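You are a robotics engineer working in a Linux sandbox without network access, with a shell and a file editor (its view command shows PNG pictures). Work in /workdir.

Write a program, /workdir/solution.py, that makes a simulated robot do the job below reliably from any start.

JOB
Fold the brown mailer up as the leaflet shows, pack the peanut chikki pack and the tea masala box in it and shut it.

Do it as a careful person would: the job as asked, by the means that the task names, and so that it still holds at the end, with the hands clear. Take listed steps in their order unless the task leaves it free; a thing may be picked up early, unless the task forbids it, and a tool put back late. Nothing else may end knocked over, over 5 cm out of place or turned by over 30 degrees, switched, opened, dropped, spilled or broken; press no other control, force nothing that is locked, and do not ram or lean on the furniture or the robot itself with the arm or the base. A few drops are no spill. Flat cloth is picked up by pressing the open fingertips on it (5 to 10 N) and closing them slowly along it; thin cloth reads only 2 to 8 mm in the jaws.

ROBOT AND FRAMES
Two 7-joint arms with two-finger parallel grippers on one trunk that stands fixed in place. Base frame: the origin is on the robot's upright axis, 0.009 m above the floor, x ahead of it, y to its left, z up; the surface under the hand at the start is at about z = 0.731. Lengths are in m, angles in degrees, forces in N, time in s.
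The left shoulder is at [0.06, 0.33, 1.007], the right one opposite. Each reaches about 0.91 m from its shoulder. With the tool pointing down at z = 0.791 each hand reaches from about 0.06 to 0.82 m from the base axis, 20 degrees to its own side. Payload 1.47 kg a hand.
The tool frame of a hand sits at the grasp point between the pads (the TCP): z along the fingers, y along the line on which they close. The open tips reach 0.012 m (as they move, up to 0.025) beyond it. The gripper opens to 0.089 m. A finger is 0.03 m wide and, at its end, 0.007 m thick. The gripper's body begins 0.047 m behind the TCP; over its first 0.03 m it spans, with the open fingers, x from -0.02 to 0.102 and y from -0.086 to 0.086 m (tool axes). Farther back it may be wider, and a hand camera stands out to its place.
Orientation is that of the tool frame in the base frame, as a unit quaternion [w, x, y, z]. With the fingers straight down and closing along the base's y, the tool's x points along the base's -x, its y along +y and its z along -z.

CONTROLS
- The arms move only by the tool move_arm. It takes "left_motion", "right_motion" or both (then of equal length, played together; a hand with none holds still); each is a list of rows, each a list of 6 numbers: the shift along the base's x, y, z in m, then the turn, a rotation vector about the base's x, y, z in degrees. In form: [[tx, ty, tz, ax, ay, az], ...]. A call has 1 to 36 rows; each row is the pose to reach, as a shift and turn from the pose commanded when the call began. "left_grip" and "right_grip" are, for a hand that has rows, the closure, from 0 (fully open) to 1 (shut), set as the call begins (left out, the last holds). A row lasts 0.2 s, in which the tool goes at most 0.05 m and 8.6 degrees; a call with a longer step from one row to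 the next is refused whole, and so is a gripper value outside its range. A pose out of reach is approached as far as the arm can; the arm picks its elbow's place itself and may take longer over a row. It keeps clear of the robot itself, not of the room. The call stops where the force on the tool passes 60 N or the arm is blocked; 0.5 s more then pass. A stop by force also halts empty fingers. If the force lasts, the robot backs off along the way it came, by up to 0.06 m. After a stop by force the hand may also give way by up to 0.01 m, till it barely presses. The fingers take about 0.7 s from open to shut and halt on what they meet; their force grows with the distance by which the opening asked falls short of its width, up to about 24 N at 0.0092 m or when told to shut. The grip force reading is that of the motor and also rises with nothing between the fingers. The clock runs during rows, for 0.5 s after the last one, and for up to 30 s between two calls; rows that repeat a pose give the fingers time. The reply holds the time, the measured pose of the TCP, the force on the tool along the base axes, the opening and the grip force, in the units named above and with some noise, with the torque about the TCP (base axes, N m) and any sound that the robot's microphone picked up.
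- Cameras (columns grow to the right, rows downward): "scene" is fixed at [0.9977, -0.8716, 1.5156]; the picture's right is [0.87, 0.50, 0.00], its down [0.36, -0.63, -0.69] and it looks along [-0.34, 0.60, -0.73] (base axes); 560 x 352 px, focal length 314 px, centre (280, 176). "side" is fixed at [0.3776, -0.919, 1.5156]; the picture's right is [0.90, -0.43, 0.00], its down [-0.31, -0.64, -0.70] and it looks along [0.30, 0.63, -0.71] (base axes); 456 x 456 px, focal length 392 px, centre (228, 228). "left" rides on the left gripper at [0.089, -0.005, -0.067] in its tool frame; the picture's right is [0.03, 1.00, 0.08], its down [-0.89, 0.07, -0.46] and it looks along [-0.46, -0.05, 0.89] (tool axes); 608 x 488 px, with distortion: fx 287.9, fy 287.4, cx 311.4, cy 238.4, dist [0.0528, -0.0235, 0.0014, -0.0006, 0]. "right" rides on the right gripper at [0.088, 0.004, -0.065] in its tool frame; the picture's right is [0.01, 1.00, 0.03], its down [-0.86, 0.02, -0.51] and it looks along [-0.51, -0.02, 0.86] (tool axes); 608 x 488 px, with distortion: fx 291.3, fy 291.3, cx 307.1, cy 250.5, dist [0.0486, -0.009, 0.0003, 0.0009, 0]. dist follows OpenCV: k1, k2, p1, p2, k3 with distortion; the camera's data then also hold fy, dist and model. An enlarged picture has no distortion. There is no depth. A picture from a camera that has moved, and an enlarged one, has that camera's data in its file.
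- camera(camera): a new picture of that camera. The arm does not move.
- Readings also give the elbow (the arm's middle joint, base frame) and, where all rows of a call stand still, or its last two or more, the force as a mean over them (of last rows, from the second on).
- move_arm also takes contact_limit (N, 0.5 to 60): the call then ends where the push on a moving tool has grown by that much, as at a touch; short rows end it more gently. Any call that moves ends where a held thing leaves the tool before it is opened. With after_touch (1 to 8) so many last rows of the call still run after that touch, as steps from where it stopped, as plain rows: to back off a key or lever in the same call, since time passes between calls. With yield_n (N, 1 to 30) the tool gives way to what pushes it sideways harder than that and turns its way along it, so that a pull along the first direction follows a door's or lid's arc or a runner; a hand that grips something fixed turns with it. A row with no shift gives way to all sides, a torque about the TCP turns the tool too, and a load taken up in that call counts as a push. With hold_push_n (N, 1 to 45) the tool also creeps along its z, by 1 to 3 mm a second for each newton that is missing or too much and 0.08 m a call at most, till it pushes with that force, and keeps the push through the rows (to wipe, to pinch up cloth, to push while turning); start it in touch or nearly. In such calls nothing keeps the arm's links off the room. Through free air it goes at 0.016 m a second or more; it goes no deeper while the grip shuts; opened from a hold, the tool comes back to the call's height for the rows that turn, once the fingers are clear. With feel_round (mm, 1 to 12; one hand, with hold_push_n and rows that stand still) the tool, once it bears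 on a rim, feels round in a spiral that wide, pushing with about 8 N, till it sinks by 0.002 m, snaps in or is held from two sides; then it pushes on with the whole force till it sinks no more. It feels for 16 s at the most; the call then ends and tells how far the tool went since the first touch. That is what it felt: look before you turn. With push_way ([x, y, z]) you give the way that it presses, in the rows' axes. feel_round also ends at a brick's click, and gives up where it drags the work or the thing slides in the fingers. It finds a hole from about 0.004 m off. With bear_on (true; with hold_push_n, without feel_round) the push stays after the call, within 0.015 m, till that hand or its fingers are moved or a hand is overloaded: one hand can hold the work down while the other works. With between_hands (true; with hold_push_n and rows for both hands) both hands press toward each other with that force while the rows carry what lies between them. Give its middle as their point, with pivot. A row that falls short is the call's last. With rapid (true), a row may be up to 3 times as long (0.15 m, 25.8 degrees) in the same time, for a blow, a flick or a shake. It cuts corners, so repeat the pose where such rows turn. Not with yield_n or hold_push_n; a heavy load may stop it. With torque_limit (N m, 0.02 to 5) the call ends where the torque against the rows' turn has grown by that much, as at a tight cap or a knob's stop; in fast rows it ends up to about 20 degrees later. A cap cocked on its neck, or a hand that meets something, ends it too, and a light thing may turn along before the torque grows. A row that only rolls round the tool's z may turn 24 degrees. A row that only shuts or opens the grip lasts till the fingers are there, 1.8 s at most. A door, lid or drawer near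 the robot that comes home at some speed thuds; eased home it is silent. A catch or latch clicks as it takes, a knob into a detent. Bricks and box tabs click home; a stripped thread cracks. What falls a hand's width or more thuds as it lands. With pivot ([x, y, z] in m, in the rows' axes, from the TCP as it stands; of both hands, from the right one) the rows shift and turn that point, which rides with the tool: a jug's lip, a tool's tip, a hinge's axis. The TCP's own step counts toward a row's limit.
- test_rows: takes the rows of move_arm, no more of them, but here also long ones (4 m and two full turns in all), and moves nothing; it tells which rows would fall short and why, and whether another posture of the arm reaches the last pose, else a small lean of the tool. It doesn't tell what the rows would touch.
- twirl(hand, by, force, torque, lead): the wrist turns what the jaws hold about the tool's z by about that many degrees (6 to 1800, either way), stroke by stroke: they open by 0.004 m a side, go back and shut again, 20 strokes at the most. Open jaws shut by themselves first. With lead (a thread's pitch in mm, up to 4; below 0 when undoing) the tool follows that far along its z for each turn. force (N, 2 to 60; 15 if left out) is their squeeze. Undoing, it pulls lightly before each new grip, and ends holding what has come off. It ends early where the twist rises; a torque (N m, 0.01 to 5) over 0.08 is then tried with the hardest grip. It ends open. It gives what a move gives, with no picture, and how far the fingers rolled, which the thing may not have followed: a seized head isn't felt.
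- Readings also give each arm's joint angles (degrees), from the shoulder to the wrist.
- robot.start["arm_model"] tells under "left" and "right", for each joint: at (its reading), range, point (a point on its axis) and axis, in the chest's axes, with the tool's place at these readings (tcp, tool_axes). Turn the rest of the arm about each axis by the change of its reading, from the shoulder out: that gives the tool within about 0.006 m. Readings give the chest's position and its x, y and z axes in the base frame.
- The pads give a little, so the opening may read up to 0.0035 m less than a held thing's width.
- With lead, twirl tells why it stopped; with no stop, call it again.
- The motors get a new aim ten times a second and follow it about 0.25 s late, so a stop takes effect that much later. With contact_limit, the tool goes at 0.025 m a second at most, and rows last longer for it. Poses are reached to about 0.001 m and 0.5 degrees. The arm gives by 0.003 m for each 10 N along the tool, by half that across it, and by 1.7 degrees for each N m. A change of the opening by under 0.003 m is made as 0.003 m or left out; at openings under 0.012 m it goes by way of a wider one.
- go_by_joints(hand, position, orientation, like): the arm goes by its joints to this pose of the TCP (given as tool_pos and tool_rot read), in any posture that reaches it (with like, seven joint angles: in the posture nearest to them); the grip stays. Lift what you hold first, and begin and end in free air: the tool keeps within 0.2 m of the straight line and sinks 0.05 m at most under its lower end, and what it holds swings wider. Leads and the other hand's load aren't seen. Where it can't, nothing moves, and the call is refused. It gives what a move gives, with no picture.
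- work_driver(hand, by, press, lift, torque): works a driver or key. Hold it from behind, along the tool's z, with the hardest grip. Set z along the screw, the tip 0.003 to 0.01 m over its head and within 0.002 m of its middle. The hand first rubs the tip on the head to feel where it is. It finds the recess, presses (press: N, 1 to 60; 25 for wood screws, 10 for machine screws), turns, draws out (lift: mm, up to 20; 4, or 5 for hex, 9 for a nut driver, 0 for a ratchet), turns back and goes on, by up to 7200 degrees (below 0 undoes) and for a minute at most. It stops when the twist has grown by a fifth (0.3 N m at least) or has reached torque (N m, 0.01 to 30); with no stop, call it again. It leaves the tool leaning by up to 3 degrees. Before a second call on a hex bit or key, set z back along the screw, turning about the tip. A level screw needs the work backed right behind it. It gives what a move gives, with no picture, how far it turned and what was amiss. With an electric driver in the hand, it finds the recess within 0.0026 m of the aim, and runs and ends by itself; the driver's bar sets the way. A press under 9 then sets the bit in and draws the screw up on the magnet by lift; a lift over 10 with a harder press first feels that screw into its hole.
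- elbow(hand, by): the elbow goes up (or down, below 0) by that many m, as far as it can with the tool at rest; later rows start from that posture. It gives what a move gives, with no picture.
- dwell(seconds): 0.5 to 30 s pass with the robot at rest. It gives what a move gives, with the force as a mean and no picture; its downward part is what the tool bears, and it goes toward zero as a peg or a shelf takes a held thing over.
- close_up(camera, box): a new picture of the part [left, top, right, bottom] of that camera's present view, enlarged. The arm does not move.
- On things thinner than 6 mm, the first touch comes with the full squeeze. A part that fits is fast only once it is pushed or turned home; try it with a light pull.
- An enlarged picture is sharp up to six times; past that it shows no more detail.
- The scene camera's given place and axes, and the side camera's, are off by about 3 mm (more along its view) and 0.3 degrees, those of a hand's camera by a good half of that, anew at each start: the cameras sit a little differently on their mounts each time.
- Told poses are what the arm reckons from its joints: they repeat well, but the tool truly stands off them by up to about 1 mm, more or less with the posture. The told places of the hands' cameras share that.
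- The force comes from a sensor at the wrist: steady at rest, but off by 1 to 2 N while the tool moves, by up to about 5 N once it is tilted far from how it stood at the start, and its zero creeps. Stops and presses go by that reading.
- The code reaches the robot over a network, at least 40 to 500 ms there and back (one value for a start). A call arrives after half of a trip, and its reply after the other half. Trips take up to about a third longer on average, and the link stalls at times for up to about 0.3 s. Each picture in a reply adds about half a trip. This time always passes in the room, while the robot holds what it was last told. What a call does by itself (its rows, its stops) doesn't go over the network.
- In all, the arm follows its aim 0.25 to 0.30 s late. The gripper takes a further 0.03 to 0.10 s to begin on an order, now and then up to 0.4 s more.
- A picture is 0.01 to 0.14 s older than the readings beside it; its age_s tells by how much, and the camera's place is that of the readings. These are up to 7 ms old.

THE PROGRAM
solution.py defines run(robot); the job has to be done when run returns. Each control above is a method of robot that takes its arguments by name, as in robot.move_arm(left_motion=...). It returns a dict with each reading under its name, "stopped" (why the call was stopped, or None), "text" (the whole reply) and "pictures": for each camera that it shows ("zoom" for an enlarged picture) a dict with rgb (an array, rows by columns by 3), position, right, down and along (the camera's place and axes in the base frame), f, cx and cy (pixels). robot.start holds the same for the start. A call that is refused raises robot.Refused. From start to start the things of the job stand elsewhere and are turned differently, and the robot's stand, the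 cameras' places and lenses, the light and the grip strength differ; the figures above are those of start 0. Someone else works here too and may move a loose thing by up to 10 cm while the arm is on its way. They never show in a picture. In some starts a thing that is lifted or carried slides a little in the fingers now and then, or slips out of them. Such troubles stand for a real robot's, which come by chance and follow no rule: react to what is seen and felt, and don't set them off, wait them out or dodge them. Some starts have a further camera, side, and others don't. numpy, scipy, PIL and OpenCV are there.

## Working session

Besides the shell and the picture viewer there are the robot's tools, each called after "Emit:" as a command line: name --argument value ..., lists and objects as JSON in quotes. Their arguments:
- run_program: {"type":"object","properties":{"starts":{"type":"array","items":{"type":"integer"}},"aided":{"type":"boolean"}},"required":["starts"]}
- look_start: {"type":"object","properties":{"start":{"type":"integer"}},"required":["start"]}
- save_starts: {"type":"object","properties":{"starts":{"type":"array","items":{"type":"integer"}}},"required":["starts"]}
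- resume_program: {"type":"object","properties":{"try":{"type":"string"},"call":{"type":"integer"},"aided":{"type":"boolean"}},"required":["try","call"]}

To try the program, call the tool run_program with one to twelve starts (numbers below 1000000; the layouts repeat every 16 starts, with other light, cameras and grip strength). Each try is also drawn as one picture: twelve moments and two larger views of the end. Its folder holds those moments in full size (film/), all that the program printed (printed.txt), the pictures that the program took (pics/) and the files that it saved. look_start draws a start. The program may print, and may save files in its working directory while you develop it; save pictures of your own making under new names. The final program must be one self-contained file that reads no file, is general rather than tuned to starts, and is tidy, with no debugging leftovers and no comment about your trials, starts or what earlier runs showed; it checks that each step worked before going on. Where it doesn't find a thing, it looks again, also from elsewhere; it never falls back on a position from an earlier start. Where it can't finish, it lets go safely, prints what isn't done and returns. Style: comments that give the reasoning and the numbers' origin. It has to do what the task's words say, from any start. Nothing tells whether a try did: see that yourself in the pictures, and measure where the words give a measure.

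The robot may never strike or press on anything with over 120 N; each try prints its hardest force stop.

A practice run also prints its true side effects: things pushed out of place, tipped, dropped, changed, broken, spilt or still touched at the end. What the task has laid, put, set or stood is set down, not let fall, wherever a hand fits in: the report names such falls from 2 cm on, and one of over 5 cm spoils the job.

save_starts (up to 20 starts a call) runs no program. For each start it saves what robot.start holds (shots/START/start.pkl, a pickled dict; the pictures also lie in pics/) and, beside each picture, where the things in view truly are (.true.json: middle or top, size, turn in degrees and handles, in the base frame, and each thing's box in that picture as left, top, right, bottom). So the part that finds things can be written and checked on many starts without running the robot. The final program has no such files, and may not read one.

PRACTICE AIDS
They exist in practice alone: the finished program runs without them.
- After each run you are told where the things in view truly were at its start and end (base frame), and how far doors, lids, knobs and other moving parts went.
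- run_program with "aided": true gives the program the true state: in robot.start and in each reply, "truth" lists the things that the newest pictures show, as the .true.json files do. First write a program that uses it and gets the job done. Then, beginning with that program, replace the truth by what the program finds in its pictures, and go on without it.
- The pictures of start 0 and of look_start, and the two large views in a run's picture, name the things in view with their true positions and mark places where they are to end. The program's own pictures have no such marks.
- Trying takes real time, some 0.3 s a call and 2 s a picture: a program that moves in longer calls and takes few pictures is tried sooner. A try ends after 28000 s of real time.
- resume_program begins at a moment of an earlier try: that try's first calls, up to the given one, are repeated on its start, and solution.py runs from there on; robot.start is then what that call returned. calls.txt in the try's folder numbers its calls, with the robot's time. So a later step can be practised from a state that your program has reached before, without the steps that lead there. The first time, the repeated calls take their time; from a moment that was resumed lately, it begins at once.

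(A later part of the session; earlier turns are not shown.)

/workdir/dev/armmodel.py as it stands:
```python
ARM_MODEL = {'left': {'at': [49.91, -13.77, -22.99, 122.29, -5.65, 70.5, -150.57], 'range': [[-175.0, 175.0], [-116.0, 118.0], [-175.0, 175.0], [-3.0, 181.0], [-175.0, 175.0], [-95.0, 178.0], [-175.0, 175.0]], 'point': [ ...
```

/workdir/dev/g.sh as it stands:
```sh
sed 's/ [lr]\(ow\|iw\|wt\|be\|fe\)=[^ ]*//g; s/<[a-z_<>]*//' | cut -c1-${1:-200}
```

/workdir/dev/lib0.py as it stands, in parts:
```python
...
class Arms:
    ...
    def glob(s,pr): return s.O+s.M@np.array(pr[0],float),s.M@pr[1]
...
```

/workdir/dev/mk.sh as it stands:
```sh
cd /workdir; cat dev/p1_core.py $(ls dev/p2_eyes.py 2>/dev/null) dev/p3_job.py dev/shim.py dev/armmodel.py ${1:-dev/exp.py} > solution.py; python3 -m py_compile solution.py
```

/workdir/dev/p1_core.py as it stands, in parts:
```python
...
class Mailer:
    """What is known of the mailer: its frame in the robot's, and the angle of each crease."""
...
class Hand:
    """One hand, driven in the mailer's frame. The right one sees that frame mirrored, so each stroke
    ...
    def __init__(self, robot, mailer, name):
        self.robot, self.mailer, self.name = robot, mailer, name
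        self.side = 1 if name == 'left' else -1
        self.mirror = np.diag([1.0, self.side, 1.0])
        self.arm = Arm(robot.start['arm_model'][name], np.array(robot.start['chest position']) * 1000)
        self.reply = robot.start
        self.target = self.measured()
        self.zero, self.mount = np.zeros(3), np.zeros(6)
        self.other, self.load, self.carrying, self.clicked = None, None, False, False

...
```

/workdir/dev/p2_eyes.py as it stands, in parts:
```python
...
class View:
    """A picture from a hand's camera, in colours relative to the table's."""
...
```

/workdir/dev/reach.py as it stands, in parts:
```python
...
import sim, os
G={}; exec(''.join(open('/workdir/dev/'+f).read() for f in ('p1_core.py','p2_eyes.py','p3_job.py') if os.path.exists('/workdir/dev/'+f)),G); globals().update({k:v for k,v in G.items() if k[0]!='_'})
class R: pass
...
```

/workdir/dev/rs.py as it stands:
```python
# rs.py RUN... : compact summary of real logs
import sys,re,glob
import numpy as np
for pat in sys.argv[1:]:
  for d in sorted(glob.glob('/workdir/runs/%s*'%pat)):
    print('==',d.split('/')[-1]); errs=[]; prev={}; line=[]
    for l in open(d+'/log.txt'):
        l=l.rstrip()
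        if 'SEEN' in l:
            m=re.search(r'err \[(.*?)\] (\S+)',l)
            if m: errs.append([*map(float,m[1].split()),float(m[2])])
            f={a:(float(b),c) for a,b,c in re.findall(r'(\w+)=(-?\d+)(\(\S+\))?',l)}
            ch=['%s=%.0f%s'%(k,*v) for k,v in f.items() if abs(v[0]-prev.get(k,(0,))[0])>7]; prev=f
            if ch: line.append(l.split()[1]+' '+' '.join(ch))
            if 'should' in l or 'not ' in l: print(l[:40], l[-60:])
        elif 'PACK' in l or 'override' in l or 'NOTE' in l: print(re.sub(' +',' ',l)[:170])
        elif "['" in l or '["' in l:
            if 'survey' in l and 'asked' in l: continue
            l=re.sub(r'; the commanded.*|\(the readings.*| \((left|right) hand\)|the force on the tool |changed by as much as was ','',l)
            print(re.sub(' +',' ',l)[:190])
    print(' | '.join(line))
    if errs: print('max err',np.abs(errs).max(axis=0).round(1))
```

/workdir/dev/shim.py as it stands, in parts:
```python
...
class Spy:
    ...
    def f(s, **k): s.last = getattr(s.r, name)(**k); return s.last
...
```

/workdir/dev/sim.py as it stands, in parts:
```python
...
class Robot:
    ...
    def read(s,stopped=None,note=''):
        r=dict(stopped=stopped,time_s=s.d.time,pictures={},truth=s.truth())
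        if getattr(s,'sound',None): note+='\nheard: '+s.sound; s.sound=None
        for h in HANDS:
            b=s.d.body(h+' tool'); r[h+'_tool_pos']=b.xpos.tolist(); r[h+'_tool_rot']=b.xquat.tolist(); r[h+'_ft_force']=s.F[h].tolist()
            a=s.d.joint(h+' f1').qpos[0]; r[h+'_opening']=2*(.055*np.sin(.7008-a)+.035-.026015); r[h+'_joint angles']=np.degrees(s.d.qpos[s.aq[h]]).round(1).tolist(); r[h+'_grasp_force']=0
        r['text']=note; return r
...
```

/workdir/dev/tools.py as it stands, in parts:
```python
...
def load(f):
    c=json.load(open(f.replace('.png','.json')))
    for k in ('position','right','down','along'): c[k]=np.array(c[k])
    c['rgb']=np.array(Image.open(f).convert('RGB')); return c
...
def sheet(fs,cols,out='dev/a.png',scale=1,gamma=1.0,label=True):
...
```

```bash
cd /workdir && cat dev/sim.py | cut -c1-260
```

```text
"""My own rough model of the cell, for designing motions (not used by the solution)."""
import numpy as np, mujoco, pickle, json, glob, cv2
from scipy.spatial.transform import Rotation as Rot
from PIL import Image
f=lambda a:' '.join('%.6g'%x for x in np.ravel(a))
class Refused(Exception): pass
def things(s):
    th={}
    for fn in glob.glob('/workdir/shots/%d/pics/*.true.json'%s):
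        for t in json.load(open(fn))['things']: th[t['name']]=t
    return th
def panels():
    P={}
    rect=lambda a,b,c,d:[(a,c),(b,c),(b,d),(a,d)]
    P['base']=(None,None,None,[rect(-54,54,-83.8,83.8)]+[rect(a,b,s*c,s*d) for s in (1,-1) for a,b,c,d in ((-54,54,89,93),(-17,17,83,90))],0)
    P['front wall']=('base',(-54,0),(0,1),[rect(-106,-54,-90,90),rect(-117,-106,11,90),rect(-117,-106,-90,-11)],180)
    P['back wall']=('base',(54,0),(0,-1),[rect(54,117,-90,90)],180)
    P['lid']=('back wall',(117,0),(0,-1),[rect(117,221,-81,81)],164)
    P['tuck flap']=('lid',(221,0),(0,-1),[[(221,77),(260,77),(272,71),(278,58),(278,-58),(272,-71),(260,-77),(221,-77)]],154)
    for n,s in (('left ',1),('right ',-1)):
        m=lambda p,k=1:[(k*a,s*b) for a,b in p]
        ear=[(57,90),(114.5,90),(113,115),(99.5,139.5),(61,139.5),(57,135.5)]
        P[n+'front ear']=('front wall',(-85,90*s),(s,0),[m(ear,-1)],57)
        P[n+'back ear']=('back wall',(85,90*s),(s,0),[m(ear)],57)
        P[n+'outer wall']=('base',(0,93*s),(s,0),[m([(54,93),(55.5,100),(55.5,156),(-55.5,156),(-55.5,100),(-54,93)])],108)
        P[n+'wall top']=(n+'outer wall',(0,156*s),(s,0),[m(rect(-51.5,51.5,156,163.3))],103)
        P[n+'inner wall']=(n+'wall top',(0,163.3*s),(s,0),[m([(51,163.3),(48.5,223.5),(-48.5,223.5),(-51,163.3)]),m(rect(20,37,220,227.3)),m(rect(-37,-20,220,227.3))],102)
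        P[n+'lid wing']=('lid',(170,81*s),(s,0),[m([(119.5,81),(121,92),(128,106),(144,123),(163,136),(197,136),(215,81)])],95)
    return P
def build(s,mu_pad,mu_card,pose=None,away=0):
    st=pickle.load(open('/workdir/shots/%d/start.pkl'%s,'rb')); th=things(s); meshes=[]; eq=[]; act=[]
    def mesh(v):
        meshes.append('<mesh name="m%d" vertex="%s"/>'%(len(meshes),f(np.array(v)/1000))); return 'type="mesh" mesh="m%d"'%(len(meshes)-1)
    zt=th['brown mailer']['foot_top_z'][0]; c=th['brown mailer']['centre']; yaw=th['brown mailer']['yaw']+90
    if pose: c=pose[:2]; yaw=pose[2]
    P=panels()
    def panel(n):
        par,piv,ax,polys,L=P[n]
        x='<body name="%s" %s>'%(n,'pos="%s" euler="0 0 %g"'%(f([c[0],c[1],zt+.0015]),yaw) if par is None else '')
        x+='<freejoint/>' if par is None else '<joint name="%s" pos="%s 0" axis="%s 0" range="-100 172" armature="2e-5" damping="%g" frictionloss="%g" solreffriction=".004 1" solimpfriction=".999 .9999 .001" solimplimit=".99 .999 .001" solreflimit=".004 1"/>'%
        for i,p in enumerate(polys): x+='<geom name="%s:%d" %s density="170" friction="%g" rgba=".66 .56 .44 1"/>'%(n,i,mesh([(a,b,z) for a,b in p for z in (-1.5,1.5)]),mu_card)
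        return x+''.join(panel(k) for k in P if P[k][0]==n)+'</body>'
    w='<geom name="table" type="plane" size="2 2 1" pos="0 0 %g" friction=".3" rgba=".45 .47 .5 1"/>'%zt+panel('base')
    for n,col in (('peanut chikki pack','.8 .48 .2 1'),('tea masala box','.26 .38 .28 1')):
        t=th[n]
        if away: t['centre']=[.58,np.sign(t['centre'][1]-c[1])*.4+c[1]]
        w+='<body name="%s" pos="%s" euler="0 0 %g"><freejoint/><geom name="%s" type="box" size="%s" mass=".06" friction=".4" rgba="%s"/></body>'%(n,f([t['centre'][0],t['centre'][1],zt+t['size'][2]/2]),t['yaw'],n,f(np.array(t['size'])/2),col)
    for h,bit in (('left',2),('right',4)):
        m=st['arm_model'][h]; pt=np.array(m['point'])+[0,0,1.007]; tcp=np.array(m['tcp'])+[0,0,1.007]
        R=Rot.from_matrix(np.array(m['tool_axes']).T); q=R.as_quat()[[3,0,1,2]]; zax=R.as_matrix()[:,2]
        col='contype="%d" conaffinity="%d"'%(bit,7-bit); W=col+' rgba=".9 .9 .9 1" mass="0" friction=".5"'; B=col+' rgba=".2 .2 .2 1" friction=".6"'
        for i in range(7):
            w+='<body name="%s%d" gravcomp="1"><inertial pos="%s" mass="1" diaginertia=".003 .003 .003"/><joint name="%s%d" pos="%s" axis="%s" ref="%g" armature=".1"/>'%(h,i,f(pt[i]),h,i,f(pt[i]),f(m['axis'][i]),m['at'][i])
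            kp=[1500,1500,1000,1000,1000,800,800][i]*.88; act.append('<position joint="%s%d" kp="%g" kv="%g"/>'%(h,i,kp,kp*.1))
            if i==2: w+='<geom name="%s upper" type="capsule" fromto="%s %s" size=".055" %s/>'%(h,f(pt[1]),f(pt[3]),W)
            if i==4: w+='<geom name="%s fore" type="capsule" fromto="%s %s" size=".05" %s/>'%(h,f(pt[3]),f(pt[5]),W)
            if i==5: w+='<geom name="%s wrist" type="capsule" fromto="%s %s" size=".042" %s/>'%(h,f(pt[6]-.03*zax),f(pt[6]-.11*zax),W)
        w+='<body name="%s tool" gravcomp="1" pos="%s" quat="%s"><inertial pos="0 0 0" mass="1" diaginertia=".003 .003 .003"/>'%(h,f(tcp),f(q))
        for a,k in zip(np.eye(3),(5900,5900,3000)): w+='<joint type="slide" axis="%s" stiffness="%g" damping="%g"/>'%(f(a),k,k*.05)
        for a in np.eye(3): w+='<joint axis="%s" stiffness="34" damping="2"/>'%f(a)
        w+='<body gravcomp="1">'
        for i,(x,y,z0,z1) in enumerate(((20,44,-47,-56),(22,51,-56,-85),(26,49,-85,-112),(33,33,-112,-150))): w+='<geom name="%s %d body" type="box" size="%s" pos="0 0 %g" %s/>'%(h,i,f(np.array([x,y,(z0-z1)/2])/1000),(z0+z1)/2000,W.replace('mass="0"','mass=".0
        w+='<geom name="%s cam" type="box" size=".012 .012 .012" pos=".094 0 -.078" euler="0 -29 0" mass="0" %s/><geom name="%s stalk" type="capsule" size=".006" fromto=".09 0 -.08 .03 0 -.115" mass="0" %s/>'%(h,B,h,B)
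        w+='<geom name="%s xbox" type="box" size=".012 .021 .021" pos="-.047 0 -.095" mass="0" %s/>'%(h,B)
        for k in (1,-1):
            n='%s f%d'%(h,k); yz=lambda p:[(a*x,k*y,z) for x,y,z in p for a in (1,-1)]
            w+='<body gravcomp="1"><joint name="%s" pos="0 %g -.0909" axis="%d 0 0" armature=".005" damping=".1"/><geom name="%s knuckle" %s mass=".03" %s/>'%(n,k*.035,k,n,mesh(yz([(6,35,-97),(6,83,-75),(6,86,-69),(6,76,-45),(6,66,-46),(6,32,-86)])),B)
            w+='<body gravcomp="1"><joint name="%sb" pos="0 %g -.04886" axis="%d 0 0" armature=".005"/><inertial pos="0 0 0" mass=".01" diaginertia="1e-5 1e-5 1e-5"/>'%(n,k*.070465,-k)
            y0=44.45; t=11.7
            w+='<body gravcomp="1"><joint pos="0 %g -.034" axis="%d 0 0" range="0 45" stiffness=".1" springref="-17" armature=".002" damping=".01" solreflimit=".004 1" solimplimit=".99 .999 .001"/>'%(k*.0555,k)
            w+='<geom name="%s finger" %s mass=".04" %s/>'%(n,mesh(yz([(12,y0+1,t),(12,y0+6,t),(15.5,y0+1,t-4),(15.5,y0+6,t-4),(5,y0+13,t-9),(8,y0+13,t-14),(15.5,y0+1,t-40),(15.5,y0+6,t-40),(8,y0+4,t-50),(8,y0+31,t-57),(8,y0+24,t-67),(8,y0+31,t-65)])),B)
            w+='<geom name="%s pad" type="box" size=".015 .002 .0185" pos="0 %g %g" mass="0" %s rgba=".35 .2 .2 1" friction="%g" priority="1"/></body></body></body>'%(n,k*(y0+2)/1000,(t-1.2-18.5)/1000,col,mu_pad)
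            eq.append('<joint joint1="%sb" joint2="%s" solref=".004 1" solimp=".99 .999 .001"/>'%(n,n))
        eq.append('<joint joint1="%s f-1" joint2="%s f1" solref=".004 1" solimp=".99 .999 .001"/>'%(h,h))
        act.append('<position joint="%s f1" kp="30" kv=".5" forcerange="-2.5 2.5"/>'%h)
        w+='</body>'*9
    for n in ('left','right'): eq.append('<connect name="%s latch" body1="%s inner wall" body2="base" anchor="0 0 0" active="false" solref=".004 1" solimp=".98 .99 .001"/>'%(n,n))
    xml='<mujoco><option timestep=".002" integrator="implicitfast" cone="elliptic" impratio="20"/><default><geom solref=".004 1" solimp=".99 .998 .001"/></default><asset>%s</asset><worldbody>%s</worldbody><equality>%s</equality><actuator>%s</actuator></mujoco>
    return mujoco.MjModel.from_xml_string(xml),st,P,th
HANDS=('left','right')
class Robot:
    Refused=Refused; local=True; trace=None
    def __init__(s,start,keep=.62,stiff=1.,mu_pad=.9,mu_card=.4,pose=None,away=0,top=1.):
        s.m,s.st,s.P,s.th=build(start,mu_pad,mu_card,pose,away); m=s.m; s.d=mujoco.MjData(m); s.k=mujoco.MjData(m); s._n=0
        s.names=[n for n in s.P if n!='base']; s.jid=np.array([m.joint(n).id for n in s.names]); s.qa=m.jnt_qposadr[s.jid]
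        s.My=np.array([s.P[n][4]*(top if 'top' in n else 1) for n in s.names])*1e-3*stiff; s.keep=keep; s.mx=np.zeros(len(s.names)); s.mn=s.mx.copy(); s.peak=s.mx.copy()
        s.aq={h:m.jnt_qposadr[m.joint(h+'0').id]+np.arange(7) for h in HANDS}; s.av={h:m.jnt_dofadr[m.joint(h+'0').id]+np.arange(7) for h in HANDS}
        s.q={h:s.d.qpos[s.aq[h]].copy() for h in HANDS}; s.g={h:0. for h in HANDS}; s.gt=dict(s.g)
        s.rng=np.radians(s.st['arm_model']['left']['range']); s.hits={}; s.frames=[]; s.F={h:np.zeros(3) for h in HANDS}; s.film=None
        s.gn=[m.geom(i).name for i in range(m.ngeom)]; s.side=np.array([(m.geom_contype[i]==2)+2*(m.geom_contype[i]==4) for i in range(m.ngeom)])
        s.tick(5); s.cmd={h:s.fk(h,s.q[h]) for h in HANDS}
        s.start=dict(s.read(),arm_model=s.st['arm_model'],pictures=s.st['pictures'])
    def preset(s,folds):
        "creases as if bent and at rest"
        for n,a in folds.items():
            i=[''.join(w[0] for w in x.split()) for x in s.names].index(n); s.d.qpos[s.qa[i]]=np.radians(a[0] if type(a)==tuple else a)
            s.mx[i]=np.radians(a[1] if type(a)==tuple else a/s.keep+20); s.mn[i]=s.keep*(s.mx[i]-.35)
        mujoco.mj_forward(s.m,s.d); s.tick(20)
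    def fk(s,h,q):
        s.k.qpos[s.aq[h]]=q; mujoco.mj_kinematics(s.m,s.k); b=s.k.body(h+' tool'); return b.xpos.copy(),b.xmat.reshape(3,3).copy()
    def ik(s,h,p,R,q,it=12):
        q=q.copy(); j=s.m.joint(h+'0').id
        for _ in range(it):
            p0,R0=s.fk(h,q); e=np.r_[(p-p0)/.3,Rot.from_matrix(R@R0.T).as_rotvec()]
            if np.abs(e).max()<2e-5: break
            ax=s.k.xaxis[j:j+7]; J=np.vstack([np.cross(ax,p0-s.k.xanchor[j:j+7]).T/.3,ax.T])
            d=J.T@np.linalg.solve(J@J.T+1e-3*np.eye(6),e); q=np.clip(q+d*min(1,.2/np.abs(d).max()),s.rng[:,0],s.rng[:,1])
        return q,np.linalg.norm(e)*.3
    def tick(s,n):
        m,d=s.m,s.d; y=np.radians(20)
        for _ in range(n):
            for i,h in enumerate(HANDS):
                s.g[h]+=np.clip(s.gt[h]-s.g[h],-.025,.025); d.ctrl[8*i:8*i+7]=s.q[h]; d.ctrl[8*i+7]=s.g[h]
            for _ in range(2):
                a=d.qpos[s.qa]; s.mx=np.maximum(s.mx,np.abs(a)); r=s.keep*np.maximum(s.mx-y,0)
                s.mn+=(np.maximum(s.keep*(a-y)-s.mn,0)-np.maximum(s.mn-np.maximum(a+.45,0),0))*.01/1.1
                s.mn=np.maximum(s.mn,.84*s.keep*(a-.24)); m.qpos_spring[s.qa]=s.mn; m.jnt_stiffness[s.jid]=s.My/np.maximum(s.mx-r,.2)
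                mujoco.mj_step(m,d,5)
            for n_,k in (('left',1),('right',-1)):
                e=m.equality(n_+' latch').id
                if not d.eq_active[e]:
                    b=d.body(n_+' inner wall'); c=d.body('base'); loc=np.array([0,k*.2235,0]); p=c.xmat.reshape(3,3).T@(b.xpos+b.xmat.reshape(3,3)@loc-c.xpos)
                    if .0845<k*p[1]<.089 and p[2]<.0041:
                        m.eq_data[e,:3]=loc; m.eq_data[e,3:6]=p; d.eq_active[e]=1; s.sound='click, click'
            if d.eq_active[-2:].all() and min(d.body(h+' tool').xpos[2] for h in HANDS)>.92:
                for n_ in ('front wall','back wall'): j=m.joint(n_); j.range[0]=min(1.55,max(j.range[0],d.joint(n_).qpos[0])+.001)
            s.F={h:np.zeros(3) for h in HANDS}; f6=np.zeros(6); G=d.contact.geom
            for i in np.nonzero(s.side[G].sum(1))[0] if d.ncon else []:
                mujoco.mj_contactForce(m,d,i,f6); F=d.contact.frame[i].reshape(3,3).T@f6[:3]; a,b=G[i]
                if s.side[a]: s.F[HANDS[s.side[a]-1]]-=F
                if s.side[b]: s.F[HANDS[s.side[b]-1]]+=F
                if not s.side[a]: a,b=b,a
                key=(s.gn[a][0].upper()+'.'+s.gn[a].split()[-1],''.join(x[0] for x in s.gn[b].split()) if ' ' in s.gn[b] and not s.side[b] else s.gn[b].split(':')[0]); s.hits[key]=max(s.hits.get(key,0),f6[0])
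            if s.film and d.time>=s.film[0]: s.film[0]=d.time+s.film[1]; s.snap(*s.film[2:])
    def angles(s): return dict(zip(s.names,np.degrees(s.d.qpos[s.qa])))
    def truth(s):
        out=[]
        for n,b,dy in (('brown mailer','base',-90),('peanut chikki pack',)*2+(0,),('tea masala box',)*2+(0,)):
            b=s.d.body(b); R=b.xmat.reshape(3,3); sz=s.th[n]['size']
            out.append(dict(name=n,centre=b.xpos.tolist(),size=sz,yaw=np.degrees(np.arctan2(R[1,0],R[0,0]))+dy,tilt=np.degrees(np.arccos(min(1,R[2,2]))),foot_top_z=[b.xpos[2]-sz[2]/2,b.xpos[2]+sz[2]/2]))
        for n,a in s.angles().items():
            b=s.d.body(n); out.append(dict(name='brown mailer '+n,now=a,pivot=(b.xpos+b.xmat.reshape(3,3)@np.r_[s.P[n][1],0]/1000).tolist()))
        return out
    def read(s,stopped=None,note=''):
        r=dict(stopped=stopped,time_s=s.d.time,pictures={},truth=s.truth())
        if getattr(s,'sound',None): note+='\nheard: '+s.sound; s.sound=None
        for h in HANDS:
            b=s.d.body(h+' tool'); r[h+'_tool_pos']=b.xpos.tolist(); r[h+'_tool_rot']=b.xquat.tolist(); r[h+'_ft_force']=s.F[h].tolist()
            a=s.d.joint(h+' f1').qpos[0]; r[h+'_opening']=2*(.055*np.sin(.7008-a)+.035-.026015); r[h+'_joint angles']=np.degrees(s.d.qpos[s.aq[h]]).round(1).tolist(); r[h+'_grasp_force']=0
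        r['text']=note; return r
    def move_arm(s,left_motion=None,right_motion=None,left_grip=None,right_grip=None,contact_limit=None,**kw):
        s._n+=1; rows={h:np.array(r,float) for h,r in zip(HANDS,(left_motion,right_motion)) if r is not None}; note=''; stopped=None
        for h,g in zip(HANDS,(left_grip,right_grip)):
            if g is not None:
                assert h in rows and 0<=g<=1
                s.gt[h]=.7008-np.arcsin(((1-g)*.0889/2-.008985)/.055)+(.08 if g>=1 else 0)*0
        for h,r in rows.items():
            assert len(r)<=36; r=np.vstack([np.zeros(6),r]); R=Rot.from_rotvec(r[:,3:],degrees=True)
            if np.linalg.norm(np.diff(r[:,:3],axis=0),axis=1).max()>.05 or np.degrees((R[1:]*R[:-1].inv()).magnitude()).max()>8.6: raise Refused('step')
        c0=dict(s.cmd); F0=dict(s.F)
        for i in range(len(next(iter(rows.values())))):
            q0=dict(s.q); q1={}; n=10; prev=dict(s.cmd)
            for h,r in rows.items():
                s.cmd[h]=(c0[h][0]+r[i,:3],Rot.from_rotvec(r[i,3:],degrees=True).as_matrix()@c0[h][1]); q1[h],e=s.ik(h,*s.cmd[h],s.q[h],25)
                if e>.002: note='%s hand out of reach row %d by %.0f q %s'%(h,i,e*1000,np.degrees(q1[h]).round())
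                n=max(n,int(np.abs(q1[h]-q0[h]).max()/.03))
                if contact_limit: n=max(n,int(np.linalg.norm(s.cmd[h][0]-prev[h][0])/.0005))
            for k in range(1,n+1):
                for h in rows: s.q[h]=q0[h]+(q1[h]-q0[h])*k/n
                s.tick(1)
                if max(np.linalg.norm(s.F[h]) for h in HANDS)>60: stopped='force'
                if contact_limit and max(np.linalg.norm(s.F[h]-F0[h]) for h in rows)>contact_limit: stopped='touch'
                if stopped: break
            if s.trace and s.trace[0]<=s._n<=s.trace[1] and i%s.trace[2]==0: print(' ',s._n,i,*[(s.d.body('base').xmat.reshape(3,3).T@s.F[h]).round(1) for h in rows],' '.join('%s=%.0f'%(''.join(w[0] for w in n.split()),a) for n,a in s.angles().items() if abs(a
            if stopped:
                for h in HANDS: s.q[h]=s.d.qpos[s.aq[h]].copy(); s.cmd[h]=s.fk(h,s.q[h])
                note+=' stopped '+stopped; break
        if 'reach' in note:
            for h in rows: s.cmd[h]=s.fk(h,s.q[h])
        s.tick(25)
        while any(abs(s.g[h]-s.gt[h])>1e-6 for h in HANDS): s.tick(10)
        return s.read(stopped,note)
    def go_by_joints(s,hand,position,orientation,like=None):
        s._n+=1; h=hand; R=Rot.from_quat(np.array(orientation)[[1,2,3,0]]).as_matrix(); q0=s.q[h]
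        q1,e=s.ik(h,np.array(position),R,q0 if like is None else np.radians(like),100)
        if e>.002: raise Refused('no way')
        n=int(np.abs(q1-q0).max()/.03)+5
        for k in range(1,n+1): s.q[h]=q0+(q1-q0)*k/n; s.tick(1)
        s.cmd[h]=(np.array(position),R); s.tick(25); return s.read()
    def dwell(s,seconds): s._n+=1; s.tick(int(min(seconds,4)*50)); return s.read()
    eyes=0
    def picture(s,h,box=None):
        c=dict(s.st['pictures'][h]); R0=Rot.from_quat(np.roll(s.st[h+'_tool_rot'],-1)).as_matrix(); b=s.d.body(h+' tool'); Q=b.xmat.reshape(3,3)@R0.T
        c['position']=b.xpos+Q@(c['position']-s.st[h+'_tool_pos']); c.update({k:Q@c[k] for k in ('right','down','along')}); del c['dist'],c['fy']
        if box: k=608/(box[2]-box[0]); c.update(f=c['f']*k,cx=(c['cx']-box[0])*k,cy=(c['cy']-box[1])*k)
        rs=np.random.RandomState(len(h)); A=np.array([c['right'],c['down'],c['along']]).T; eye=c['position']+A@rs.randn(3)*.0015; A=A@Rot.from_rotvec(rs.randn(3)*.003).as_matrix()
        x,y=np.meshgrid((np.arange(304)*2+1-c['cx'])/c['f'],(np.arange(244)*2+1-c['cy'])/c['f']); v=np.stack([x,y,x*0+1],-1).reshape(-1,3)@A.T; v/=np.linalg.norm(v,axis=1)[:,None]; n=len(v)
        gid=np.zeros(n,np.int32); ds=np.zeros(n); nr=np.zeros(n*3); own=[s.m.geom(h+x).id for x in (' cam',' stalk')]; s.m.geom_group[own]=1
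        mujoco.mj_multiRay(s.m,s.d,eye,v.ravel(),np.array([1,0,0,0,0,0],np.uint8),True,-1,gid,ds,nr,n,5.); s.m.geom_group[own]=0
        im=((s.m.geom_rgba[gid,:3]*(.45+.55*np.abs(nr.reshape(-1,3)@[.2,.2,.95]))[:,None])*255).reshape(244,304,3)
        c['rgb']=np.clip(cv2.resize(im,(608,488))+np.random.randn(488,608,3)*2,0,255).astype(np.uint8); return c
    def camera(s,camera): s._n+=1; return dict(truth=s.truth(),pictures={camera:s.picture(camera)} if s.eyes and camera in HANDS else {})
    def close_up(s,camera,box): s._n+=1; return dict(truth=s.truth(),pictures={'zoom':s.picture(camera,box)})
    def snap(s,label='',az=-120,el=25,dist=.9,at=(0,0,.07),fov=.5,size=(320,256)):
        b=s.d.body('base'); Rb=b.xmat.reshape(3,3); yaw=np.arctan2(Rb[1,0],Rb[0,0]); az=np.radians(az)+yaw; el=np.radians(el)
        back=np.array([np.cos(az)*np.cos(el),np.sin(az)*np.cos(el),np.sin(el)]); right=np.array([-np.sin(az),np.cos(az),0]); up=np.cross(back,right)
        W,H=size; x,y=np.meshgrid((np.arange(W)-W/2)/W*fov,(H/2-np.arange(H))/W*fov); v=(-back+x[...,None]*right+y[...,None]*up).reshape(-1,3); v/=np.linalg.norm(v,axis=1)[:,None]
        gid=np.zeros(W*H,np.int32); ds=np.zeros(W*H); nr=np.zeros(W*H*3)
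        mujoco.mj_multiRay(s.m,s.d,b.xpos+Rb@np.array(at)+dist*back,v.ravel(),None,True,-1,gid,ds,nr,W*H,5.)
        nr=nr.reshape(-1,3); l=back*.5+np.array([0,0,.7])+right*.35; sh=.4+.6*np.abs(nr@l/np.linalg.norm(l))
        im=(s.m.geom_rgba[gid,:3]*sh[:,None]*255*(gid>=0)[:,None]).reshape(H,W,3); g=s.m.geom_bodyid[gid].reshape(H,W)
        im[:-1,:-1][(g[:-1,:-1]!=g[1:,:-1])|(g[:-1,:-1]!=g[:-1,1:])]*=.55; im=im.astype(np.uint8)
        cv2.putText(im,'%s %.1f'%(label,s.d.time),(3,13),0,.45,(255,255,0),1); s.frames.append(im)
    def sheet(s,cols=4,out='/workdir/dev/a.png'):
        fr=s.frames+[s.frames[0]*0]*(-len(s.frames)%cols); Image.fromarray(np.vstack([np.hstack(fr[i:i+cols]) for i in range(0,len(fr),cols)])).save(out)
```

```bash
cd /workdir && for s in 5 14 15; do echo == $s; grep -E "prise<|take_wing<|holding_ears<|holding_box<|shut_lid<|fold_flap<|pack_in<|pick_up<pack|flatten_wing<" runs/036_start$s/log.txt | grep -v swing_to | sed -E 's/ +/ /g; s/<[a-z_<>]*//; s/\[ /[/g' | cut -c1-100 | awk '{printf "%s;", $0} END {print ""}'; done | head -c 9000
```

```text
== 5
#77 prise r [183.4 74. 68.1] F [0.8 3.2 2.3] o76 ;#78 take_wing r [175.6 107.5 42.6] F [-1.2 -0.3 0.4] o60 ;#79 take_wing r [175.7 115.6 36.1] F [0.5 0.2 0.4] o3 ;#100 flatten_wing r [86.1 129.5 135.7] F [0.8 1.8 0.9] o3 ;#103 flatten_wing r [83.1 132.7 134.7] F [0.5 0.8 0.7] o3 ;#104 flatten_wing r [82.7 132.5 134.6] F [0.3 -0.3 -0.3] o50 ;#129 prise r [-50.2 35. 70.7] F [-7.2 0.6 4. ] o76 ;#201 prise l [-1.1 157. 75.1] F [-0.3 4.3 3.9] o76 ;#214 holding_ears l [1.2 84.2 78.5] F [-0.4 0.2 3.7] o86 ;#215 holding_ears l [0.8 83.6 81.7] F [-0. 0.5 4.4] o73 ;#216 holding_ears l [0.6 83.9 83.2] F [-0.7 -0. 3.9] o60 ;#217 holding_ears l [0.6 84. 83.1] F [-0.7 -0. 4. ] o51 ;#218 holding_ears l [1.5 83.6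 82.7] F [0.2 0.4 5.9] o41 ;#219 holding_ears l [1.3 83.9 80.7] F [-0.8 0.2 6.2] o28 ;#222 holding_ears r [-5.5 90.2 50.7] F [0.2 2.7 0.5] o3 ;#260 holding_ears r [-11. 87.2 42.2] F [0.2 -0. 0.2] o24 ;#280 prise r [-2.3 156.9 75.3] F [1.8 3.7 2.3] o76 ;#326 pick_up r [53. 354.1 29.4] F [-0.1 0.2 -0.1] o68 ;#327 pick_up r [53.3 354.1 29.6] F [-0.1 0.1 2. ] o39 ;#328 pack_in r [7.4 -30.8 105. ] F [-0.5 0. -0.1] o39 ;#329 pack_in r [10.7 -30.9 35.3] F [-0.5 -0.5 0.2] o39 ;#347 pick_up l [89.9 285.2 29.1] F [0. -0.2 -0.1] o74 ;#348 pick_up l [89.9 285.1 29.3] F [0. -0.1 0.1] o46 ;#349 pack_in l [8.1 -30.9 104.1] F [-0.2 -0.1 -0.9] o46 ;#350 pack_in l [12. -30.2 35.5] F [-0.5 0.3 1.2] o46 ;#363 holding_box l [-54.6 54. 65. ] F [0.2 -0.1 0. ] o3 ;#370 fold_flap r [57. 87.2 199.5] F [-0.3 -0.3 0.2] o3 ;#373 fold_flap r [28.8 87. 183.1] F [-0.3 -1.8 1.2] o3 ;#374 fold_flap r [28.7 87. 183.1] F [-0.2 -0.1 -0.1] o30 ;#390 holding_box l [-54.7 54.6 65.1] F [-0.1 -0.2 -0.1] o18 ;#394 holding_box r [-54.7 53.8 64.7] F [0.2 0.1 0. ] o3 ;#410 holding_box r [-55. 55.7 64.5] F [-0.1 -0.1 -0.1] o18 ;#424 shut_lid l [-45.6 -12.7 99.6] F [-3.6 0.4 1.7] o37 ;#425 shut_lid l [-47.9 -10.8 94.3] F [1.4 2.1 2.1] o55 ;#426 shut_lid l [-53. -11.7 70. ] F [-0. 1.1 2. ] o55 ;
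== 14
#75 prise l [183.9 75. 68.9] F [1. 3.8 3. ] o76 ;#76 take_wing l [175.6 106.9 42.2] F [0.2 -0. 0.1] o60 ;#77 take_wing l [175.4 115.4 36.4] F [1.1 0.5 0.1] o3 ;#98 flatten_wing l [85.4 129.6 136.2] F [-0. 2.1 0.1] o3 ;#101 flatten_wing l [82.5 133. 135. ] F [-0.1 1.3 -1.7] o3 ;#102 flatten_wing l [82.5 132.4 134.8] F [-0.2 -0.4 0.1] o50 ;#126 prise l [-51.4 33.4 71.5] F [-7.1 -0.5 3.7] o76 ;#197 prise r [-1.2 156.3 75.7] F [-0.2 3.3 3.2] o76 ;#210 holding_ears r [3.6 84.1 79.4] F [-0.1 0.4 4.5] o83 ;#211 holding_ears r [3.2 84. 82. ] F [-0.1 0.3 4.4] o70 ;#212 holding_ears r [2.1 83.5 83.3] F [-0.1 0.4 4.2] o60 ;#213 holding_ears r [2.1 83.6 82.9] F [-0.3 0.5 5. ] o50 ;#214 holding_ears r [1.9 83.7 82. ] F [0.1 0.1 5.2] o41 ;#215 holding_ears r [2.1 83.3 80.7] F [-0.3 0.2 6.6] o31 ;#218 holding_ears l [-5.5 90.3 51.3] F [-0.6 2.9 0.2] o3 ;#256 holding_ears l [-9.9 90.3 40.8] F [-0.2 0.2 0. ] o24 ;#274 prise l [-0.7 157.6 76.6] F [0.8 3.6 2.8] o76 ;#318 pick_up l [73.9 294.7 29. ] F [0.2 -0.1 -0.1] o69 ;#319 pick_up l [73.8 294.7 29.1] F [0.2 0. 0. ] o39 ;#320 pack_in l [7.8 -30.3 104.8] F [-0.2 -0.2 -0.5] o39 ;#321 pack_in l [11.8 -30.1 35.8] F [0. -0.3 -0.7] o39 ;#339 pick_up r [75.3 286. 28.6] F [-0.2 0. -0.2] o72 ;#340 pick_up r [75.6 285.8 28.8] F [-0.2 0.4 2.2] o42 ;#341 pack_in r [10.6 -30.8 104.7] F [-0.5 0. -0.6] o42 ;#342 pack_in r [14.6 -30.4 35.4] F [-0.8 0.1 0. ] o42 ;#355 holding_box r [-54.1 53.4 64.8] F [-0.2 -0.3 -0.1] o3 ;#362 fold_flap l [57.4 86.4 199.6] F [0.1 -0.4 0.1] o3 ;#365 fold_flap l [29.9 86.2 183.6] F [-0.1 -0.9 2.5] o3 ;#366 fold_flap l [29.2 86.5 182.6] F [-0.1 0.2 0. ] o30 ;#382 holding_box r [-55.6 54.6 64.9] F [-0. -0.2 -0.6] o18 ;#386 holding_box l [-54.5 54. 64.5] F [-0.2 0.8 1.1] o3 ;#402 holding_box l [-54. 56.8 64.5] F [0. -0.2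 0. ] o18 ;#415 shut_lid r [-43.3 -12.6 100.5] F [2.9 -1.8 1.3] o39 ;#416 shut_lid r [-47. -11.6 95.2] F [3.9 -0.6 2.3] o55 ;#417 shut_lid r [-53.1 -11.6 69.4] F [1.2 -0.1 1.6] o55 ;
== 15
#70 prise r [183.5 74. 67.5] F [1. 3.3 2.4] o76 ;#71 take_wing r [176.6 106.9 42.6] F [0.5 -0. 0. ] o60 ;#72 take_wing r [175.6 114.3 36. ] F [1.5 -3.2 0.4] o3 ;#95 flatten_wing r [86.6 130.1 136.1] F [1. 2.4 0.8] o3 ;#98 flatten_wing r [82.8 133.2 134.8] F [1.5 2.4 -0.3] o3 ;#99 flatten_wing r [83.1 132.8 134.6] F [0.4 0.1 0.1] o50 ;#123 prise r [-49.2 35. 70.5] F [-7.3 -0.5 3.8] o77 ;#195 prise l [-1. 157.1 74.5] F [-0.9 4.3 3.5] o76 ;#208 holding_ears l [2.3 84.7 78. ] F [-0.5 0.2 4.1] o86 ;#209 holding_ears l [2.3 84.5 81.4] F [-0. 0.6 4.7] o72 ;#210 holding_ears l [1.3 84.2 82.3] F [-0.4 -0. 4.3] o63 ;#211 holding_ears l [1.2 84. 82.7] F [-0.6 -0.1 4.2] o50 ;#212 holding_ears l [1.2 84.2 81.9] F [-1. -0. 4.6] o40 ;#213 holding_ears l [1.8 84. 80.6] F [-0.6 0.6 6.8] o30 ;#216 holding_ears r [-6.5 89.8 51.4] F [-0.5 1.8 0. ] o3 ;#252 holding_ears r [-8.6 89.8 46.5] F [-0. -0.3 -0.2] o24 ;#276 prise r [-1.3 156.9 74.3] F [0.4 3.3 2.2] o76 ;#324 pick_up l [-95.2 315.8 28.7] F [0.2 0.2 0. ] o68 ;#325 pick_up l [-95.5 315.2 29. ] F [0.2 0.1 -0.2] o41 ;#326 pack_in l [4.6 -30.3 104.3] F [-0.2 0.2 -1. ] o41 ;#327 pack_in l [8.8 -30.6 35.6] F [-0.3 0.3 -0.9] o41 ;#344 pick_up r [140.6 375.8 28.4] F [0. -0.2 0.3] o74 ;#345 pick_up r [140.5 375.9 28.5] F [0.2 -0.2 0.2] o44 ;#346 pack_in r [8.9 -31.2 104.4] F [0.5 0.2 -0.4] o44 ;#347 pack_in r [12.8 -31.3 36.9] F [0.3 -0.3 0.1] o44 ["stopped in row 3 (right hand): the force on ;#360 holding_box l [-55.1 54.2 64.4] F [0. 0.2 0. ] o3 ;#367 fold_flap r [57.1 86.8 199.8] F [-0.6 -1.1 -0.2] o3 ;#370 fold_flap r [29.2 87.1 183. ] F [0. -0.8 1. ] o3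 ;#371 fold_flap r [28.8 87.2 183.1] F [0.2 -0.2 -0.3] o30 ;#387 holding_box l [-53.9 55.2 64.5] F [0.2 -0.2 0.1] o18 ;#391 holding_box r [-54.8 53.7 64.6] F [-0.3 0.3 0.5] o3 ;#407 holding_box r [-53.7 54.7 65. ] F [0. -0.2 -0.1] o18 ;#421 shut_lid l [-46. -12.3 98.8] F [-2.8 0.3 0.8] o38 ;#422 shut_lid l [-48.8 -12.4 93.9] F [1.6 -1. 0.8] o55 ;#423 shut_lid l [-53.4 -12.5 69.7] F [0.1 -1.7 1.3] o55 ;
```

```bash
cd /workdir && ls runs/036_start5/pics | wc -l; ls runs/036_start5/pics | tail -8; cat dev/z.py dev/tools.py | cut -c1-220; python3 - <<'EOF'
import pickle
R=pickle.load(open('/workdir/runs/036_start5/rec.pkl','rb'))
print([(i,r['n'],r['by'][1][:8]) for i,r in enumerate(R) if not r['zoom']])
EOF
```

```text
170
468_left.json
468_left.png
469_zoom.json
469_zoom.png
480_left.json
480_left.png
481_zoom.json
481_zoom.png
import sys; sys.path.insert(0,'/workdir/dev')
from tools import *
import argparse
ap=argparse.ArgumentParser(); ap.add_argument('-d',default=None); ap.add_argument('-p',default='*zoom'); ap.add_argument('-c',type=int,default=3); ap.add_argument('-s',type=float,default=1); ap.add_argument('-g',type=flo
a=ap.parse_args(); os.chdir('/workdir')
d=glob.glob('runs/%03d_*'%int(a.d))[0] if a.d else last()
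fs=sorted(sum([glob.glob(d+'/pics/'+p+'.png') for p in a.p.split(',')],[])) if a.p!='film' else sorted(glob.glob(d+'/film/*.png'))
print(len(fs)); fs=[fs[int(i)] for i in a.n.split(',')] if ':' not in a.n else eval('fs[%s]'%a.n)
sheet(fs,min(a.c,len(fs)),scale=a.s,gamma=a.g)
import json,glob,sys,os
import numpy as np, cv2
from PIL import Image
def load(f):
    c=json.load(open(f.replace('.png','.json')))
    for k in ('position','right','down','along'): c[k]=np.array(c[k])
    c['rgb']=np.array(Image.open(f).convert('RGB')); return c
def project(c,P):
    d=np.asarray(P,float)-c['position']; w=d@c['along']; x=d@c['right']/w; y=d@c['down']/w
    if 'dist' in c:
        k1,k2,p1,p2,k3=c['dist']; r2=x*x+y*y; s=1+r2*(k1+r2*(k2+r2*k3))
        x,y=x*s+2*p1*x*y+p2*(r2+2*x*x),y*s+p1*(r2+2*y*y)+2*p2*x*y
    return np.stack([c['cx']+c['f']*x,c['cy']+c.get('fy',c['f'])*y],-1)
def sample(c,P):
    q=project(c,P).astype(np.float32)-0.5
    h,w=c['rgb'].shape[:2]
    ok=(q[...,0]>=0)&(q[...,0]<=w-1)&(q[...,1]>=0)&(q[...,1]<=h-1)
    return cv2.remap(c['rgb'],q[...,0],q[...,1],cv2.INTER_LINEAR),ok
def sheet(fs,cols,out='dev/a.png',scale=1,gamma=1.0,label=True):
    ims=[np.array(Image.open(f).convert('RGB')) if isinstance(f,str) else f for f in fs]
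    h=max(i.shape[0] for i in ims); w=max(i.shape[1] for i in ims); rows=-(-len(ims)//cols)
    g=np.zeros((rows*h,cols*w,3),np.uint8)
    for k,i in enumerate(ims):
        i=(255*(i/255.)**gamma).astype(np.uint8)
        if label and isinstance(fs[k],str): cv2.putText(i,os.path.basename(fs[k])[:-4],(4,16),0,0.55,(255,255,0),1)
        g[k//cols*h:k//cols*h+i.shape[0],k%cols*w:k%cols*w+i.shape[1]]=i
    if scale!=1: g=cv2.resize(g,None,fx=scale,fy=scale,interpolation=cv2.INTER_AREA)
    Image.fromarray(g).save(out)
def last(): return sorted(glob.glob('runs/*'),key=lambda d:int(os.path.basename(d).split('_')[0]))[-1]
def overlay(v,things,scale=3,pad=15,crop=None):
    im=np.clip(v.rgb*120,0,255).astype(np.uint8); im[v.hidden]=im[v.hidden]//2+np.array([0,0,70],np.uint8)
    P=v.project(np.vstack((crop or things[0]).parts())); a=np.maximum(P.min(0)-pad,0).astype(int); b=(P.max(0)+pad).astype(int)
    im=cv2.resize(im[a[1]:b[1],a[0]:b[0]],None,fx=scale,fy=scale,interpolation=cv2.INTER_NEAREST if scale>3 else cv2.INTER_LINEAR); q=lambda p:((p-a+.5)*scale-.5).round().astype(np.int32)
    for t in things:
        for part in t.parts(): cv2.polylines(im,[cv2.convexHull(q(v.project(part)))],True,(255,255,255),1)
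        _,_,n,e,off=v.outline(t,3)
        for p,o in zip(e,off): cv2.circle(im,tuple(map(int,q(p))),1,(0,255,0) if abs(o)<2 else (255,0,0),-1)
    return im
[(0, 5, 'find_bla'), (1, 8, 'survey'), (3, 11, 'survey'), (5, 14, 'survey'), (7, 18, 'survey'), (9, 21, 'survey'), (11, 24, 'survey'), (13, 34, 'see_pack'), (15, 45, 'see_pack'), (17, 48, 'see_pack'), (19, 59, 'see_pack'), (21, 67, 'see_mail'), (23, 96, 'see_mail'), (25, 108, 'see_mail'), (27, 118, 'see_mail'), (29, 143, 'see_mail'), (31, 152, 'see_mail'), (33, 161, 'see_mail'), (35, 173, 'see_mail'), (37, 182, 'see_mail'), (39, 191, 'see_mail'), (41, 208, 'see_mail'), (43, 228, 'see_mail'), (45, 257, 'see_mail'), (47, 270, 'see_mail'), (49, 287, 'see_mail'), (51, 313, 'see_mail'), (53, 319, 'see_mail'), (55, 322, 'see_pack'), (57, 334, 'run'), (59, 340, 'see_mail'), (61, 343, 'see_pack'), (63, 355, 'run'), (65, 359, 'see_mail'), (67, 366, 'see_mail'), (69, 378, 'see_mail'), (71, 387, 'see_mail'), (73, 398, 'see_mail'), (75, 407, 'see_mail'), (77, 420, 'see_mail'), (79, 431, 'see_mail')]
```

```bash
cd /workdir
cat > dev/rec.py <<'EOF'
"rebuild the Views of a recorded run offline"
import sys,pickle,glob,types,os; sys.path.insert(0,'/workdir/dev')
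from tools import *
src=''.join(open('/workdir/dev/'+f).read() for f in ('p1_core.py','p2_eyes.py','p3_job.py','armmodel.py')); exec(src)
np.set_printoptions(precision=1,suppress=True,linewidth=200)
class Run:
    def __init__(s,name):
        s.d=glob.glob('/workdir/runs/%s'%name)[0]; s.R=pickle.load(open(s.d+'/rec.pkl','rb'))
        s.fs=[f for f in sorted(glob.glob(s.d+'/pics/*.png')) if not os.path.basename(f).startswith('000')]
        js=[json.load(open(f[:-3]+'json')) for f in s.fs]; s.files=[]; k=0
        for r in s.R:
            while not (np.allclose(js[k]['position'],r['picture']['position'],atol=2e-4) and abs(js[k]['f']-r['picture']['f'])<.2): k+=1
            s.files.append(s.fs[k]); k+=1
    def view(s,i):
        r=s.R[i]; rb=types.SimpleNamespace(start={'arm_model':ARM_MODEL,'chest position':[0,0,1.007],**r['reply']}); m=Mailer()
        m.origin,m.yaw,m.folds=r['origin'].copy(),r['yaw'],dict(r['folds'])
        H={n:Hand(rb,m,n) for n in ('left','right')}; H['left'].other,H['right'].other=H['right'],H['left']; h=H[r['hand']]; h.mount[:]=r['mount']
        v=View(h,dict(r['picture'],rgb=np.array(Image.open(s.files[i]).convert('RGB'))),s.view(i-1).grey if r['zoom'] else None)
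        v.truth={t['name'].replace('brown mailer ',''):t for t in r['truth'] or ()}; return v
    def by(s,name): return [i for i,r in enumerate(s.R) if not r['zoom'] and r['by'][1]==name]
EOF
python3 - <<'EOF'
import sys; sys.path.insert(0,'/workdir/dev')
from rec import *
fs=[]
for s in (5,14,15):
    r=Run('036_start%d'%s); fs+=[r.files[r.by('see_pack')[-2]+1],r.files[r.by('see_pack')[-1]+1],r.files[r.by('run')[0]+1],r.files[r.by('run')[1]+1]]
sheet(fs,4,scale=.6)
EOF
```

```text
(no output)
```

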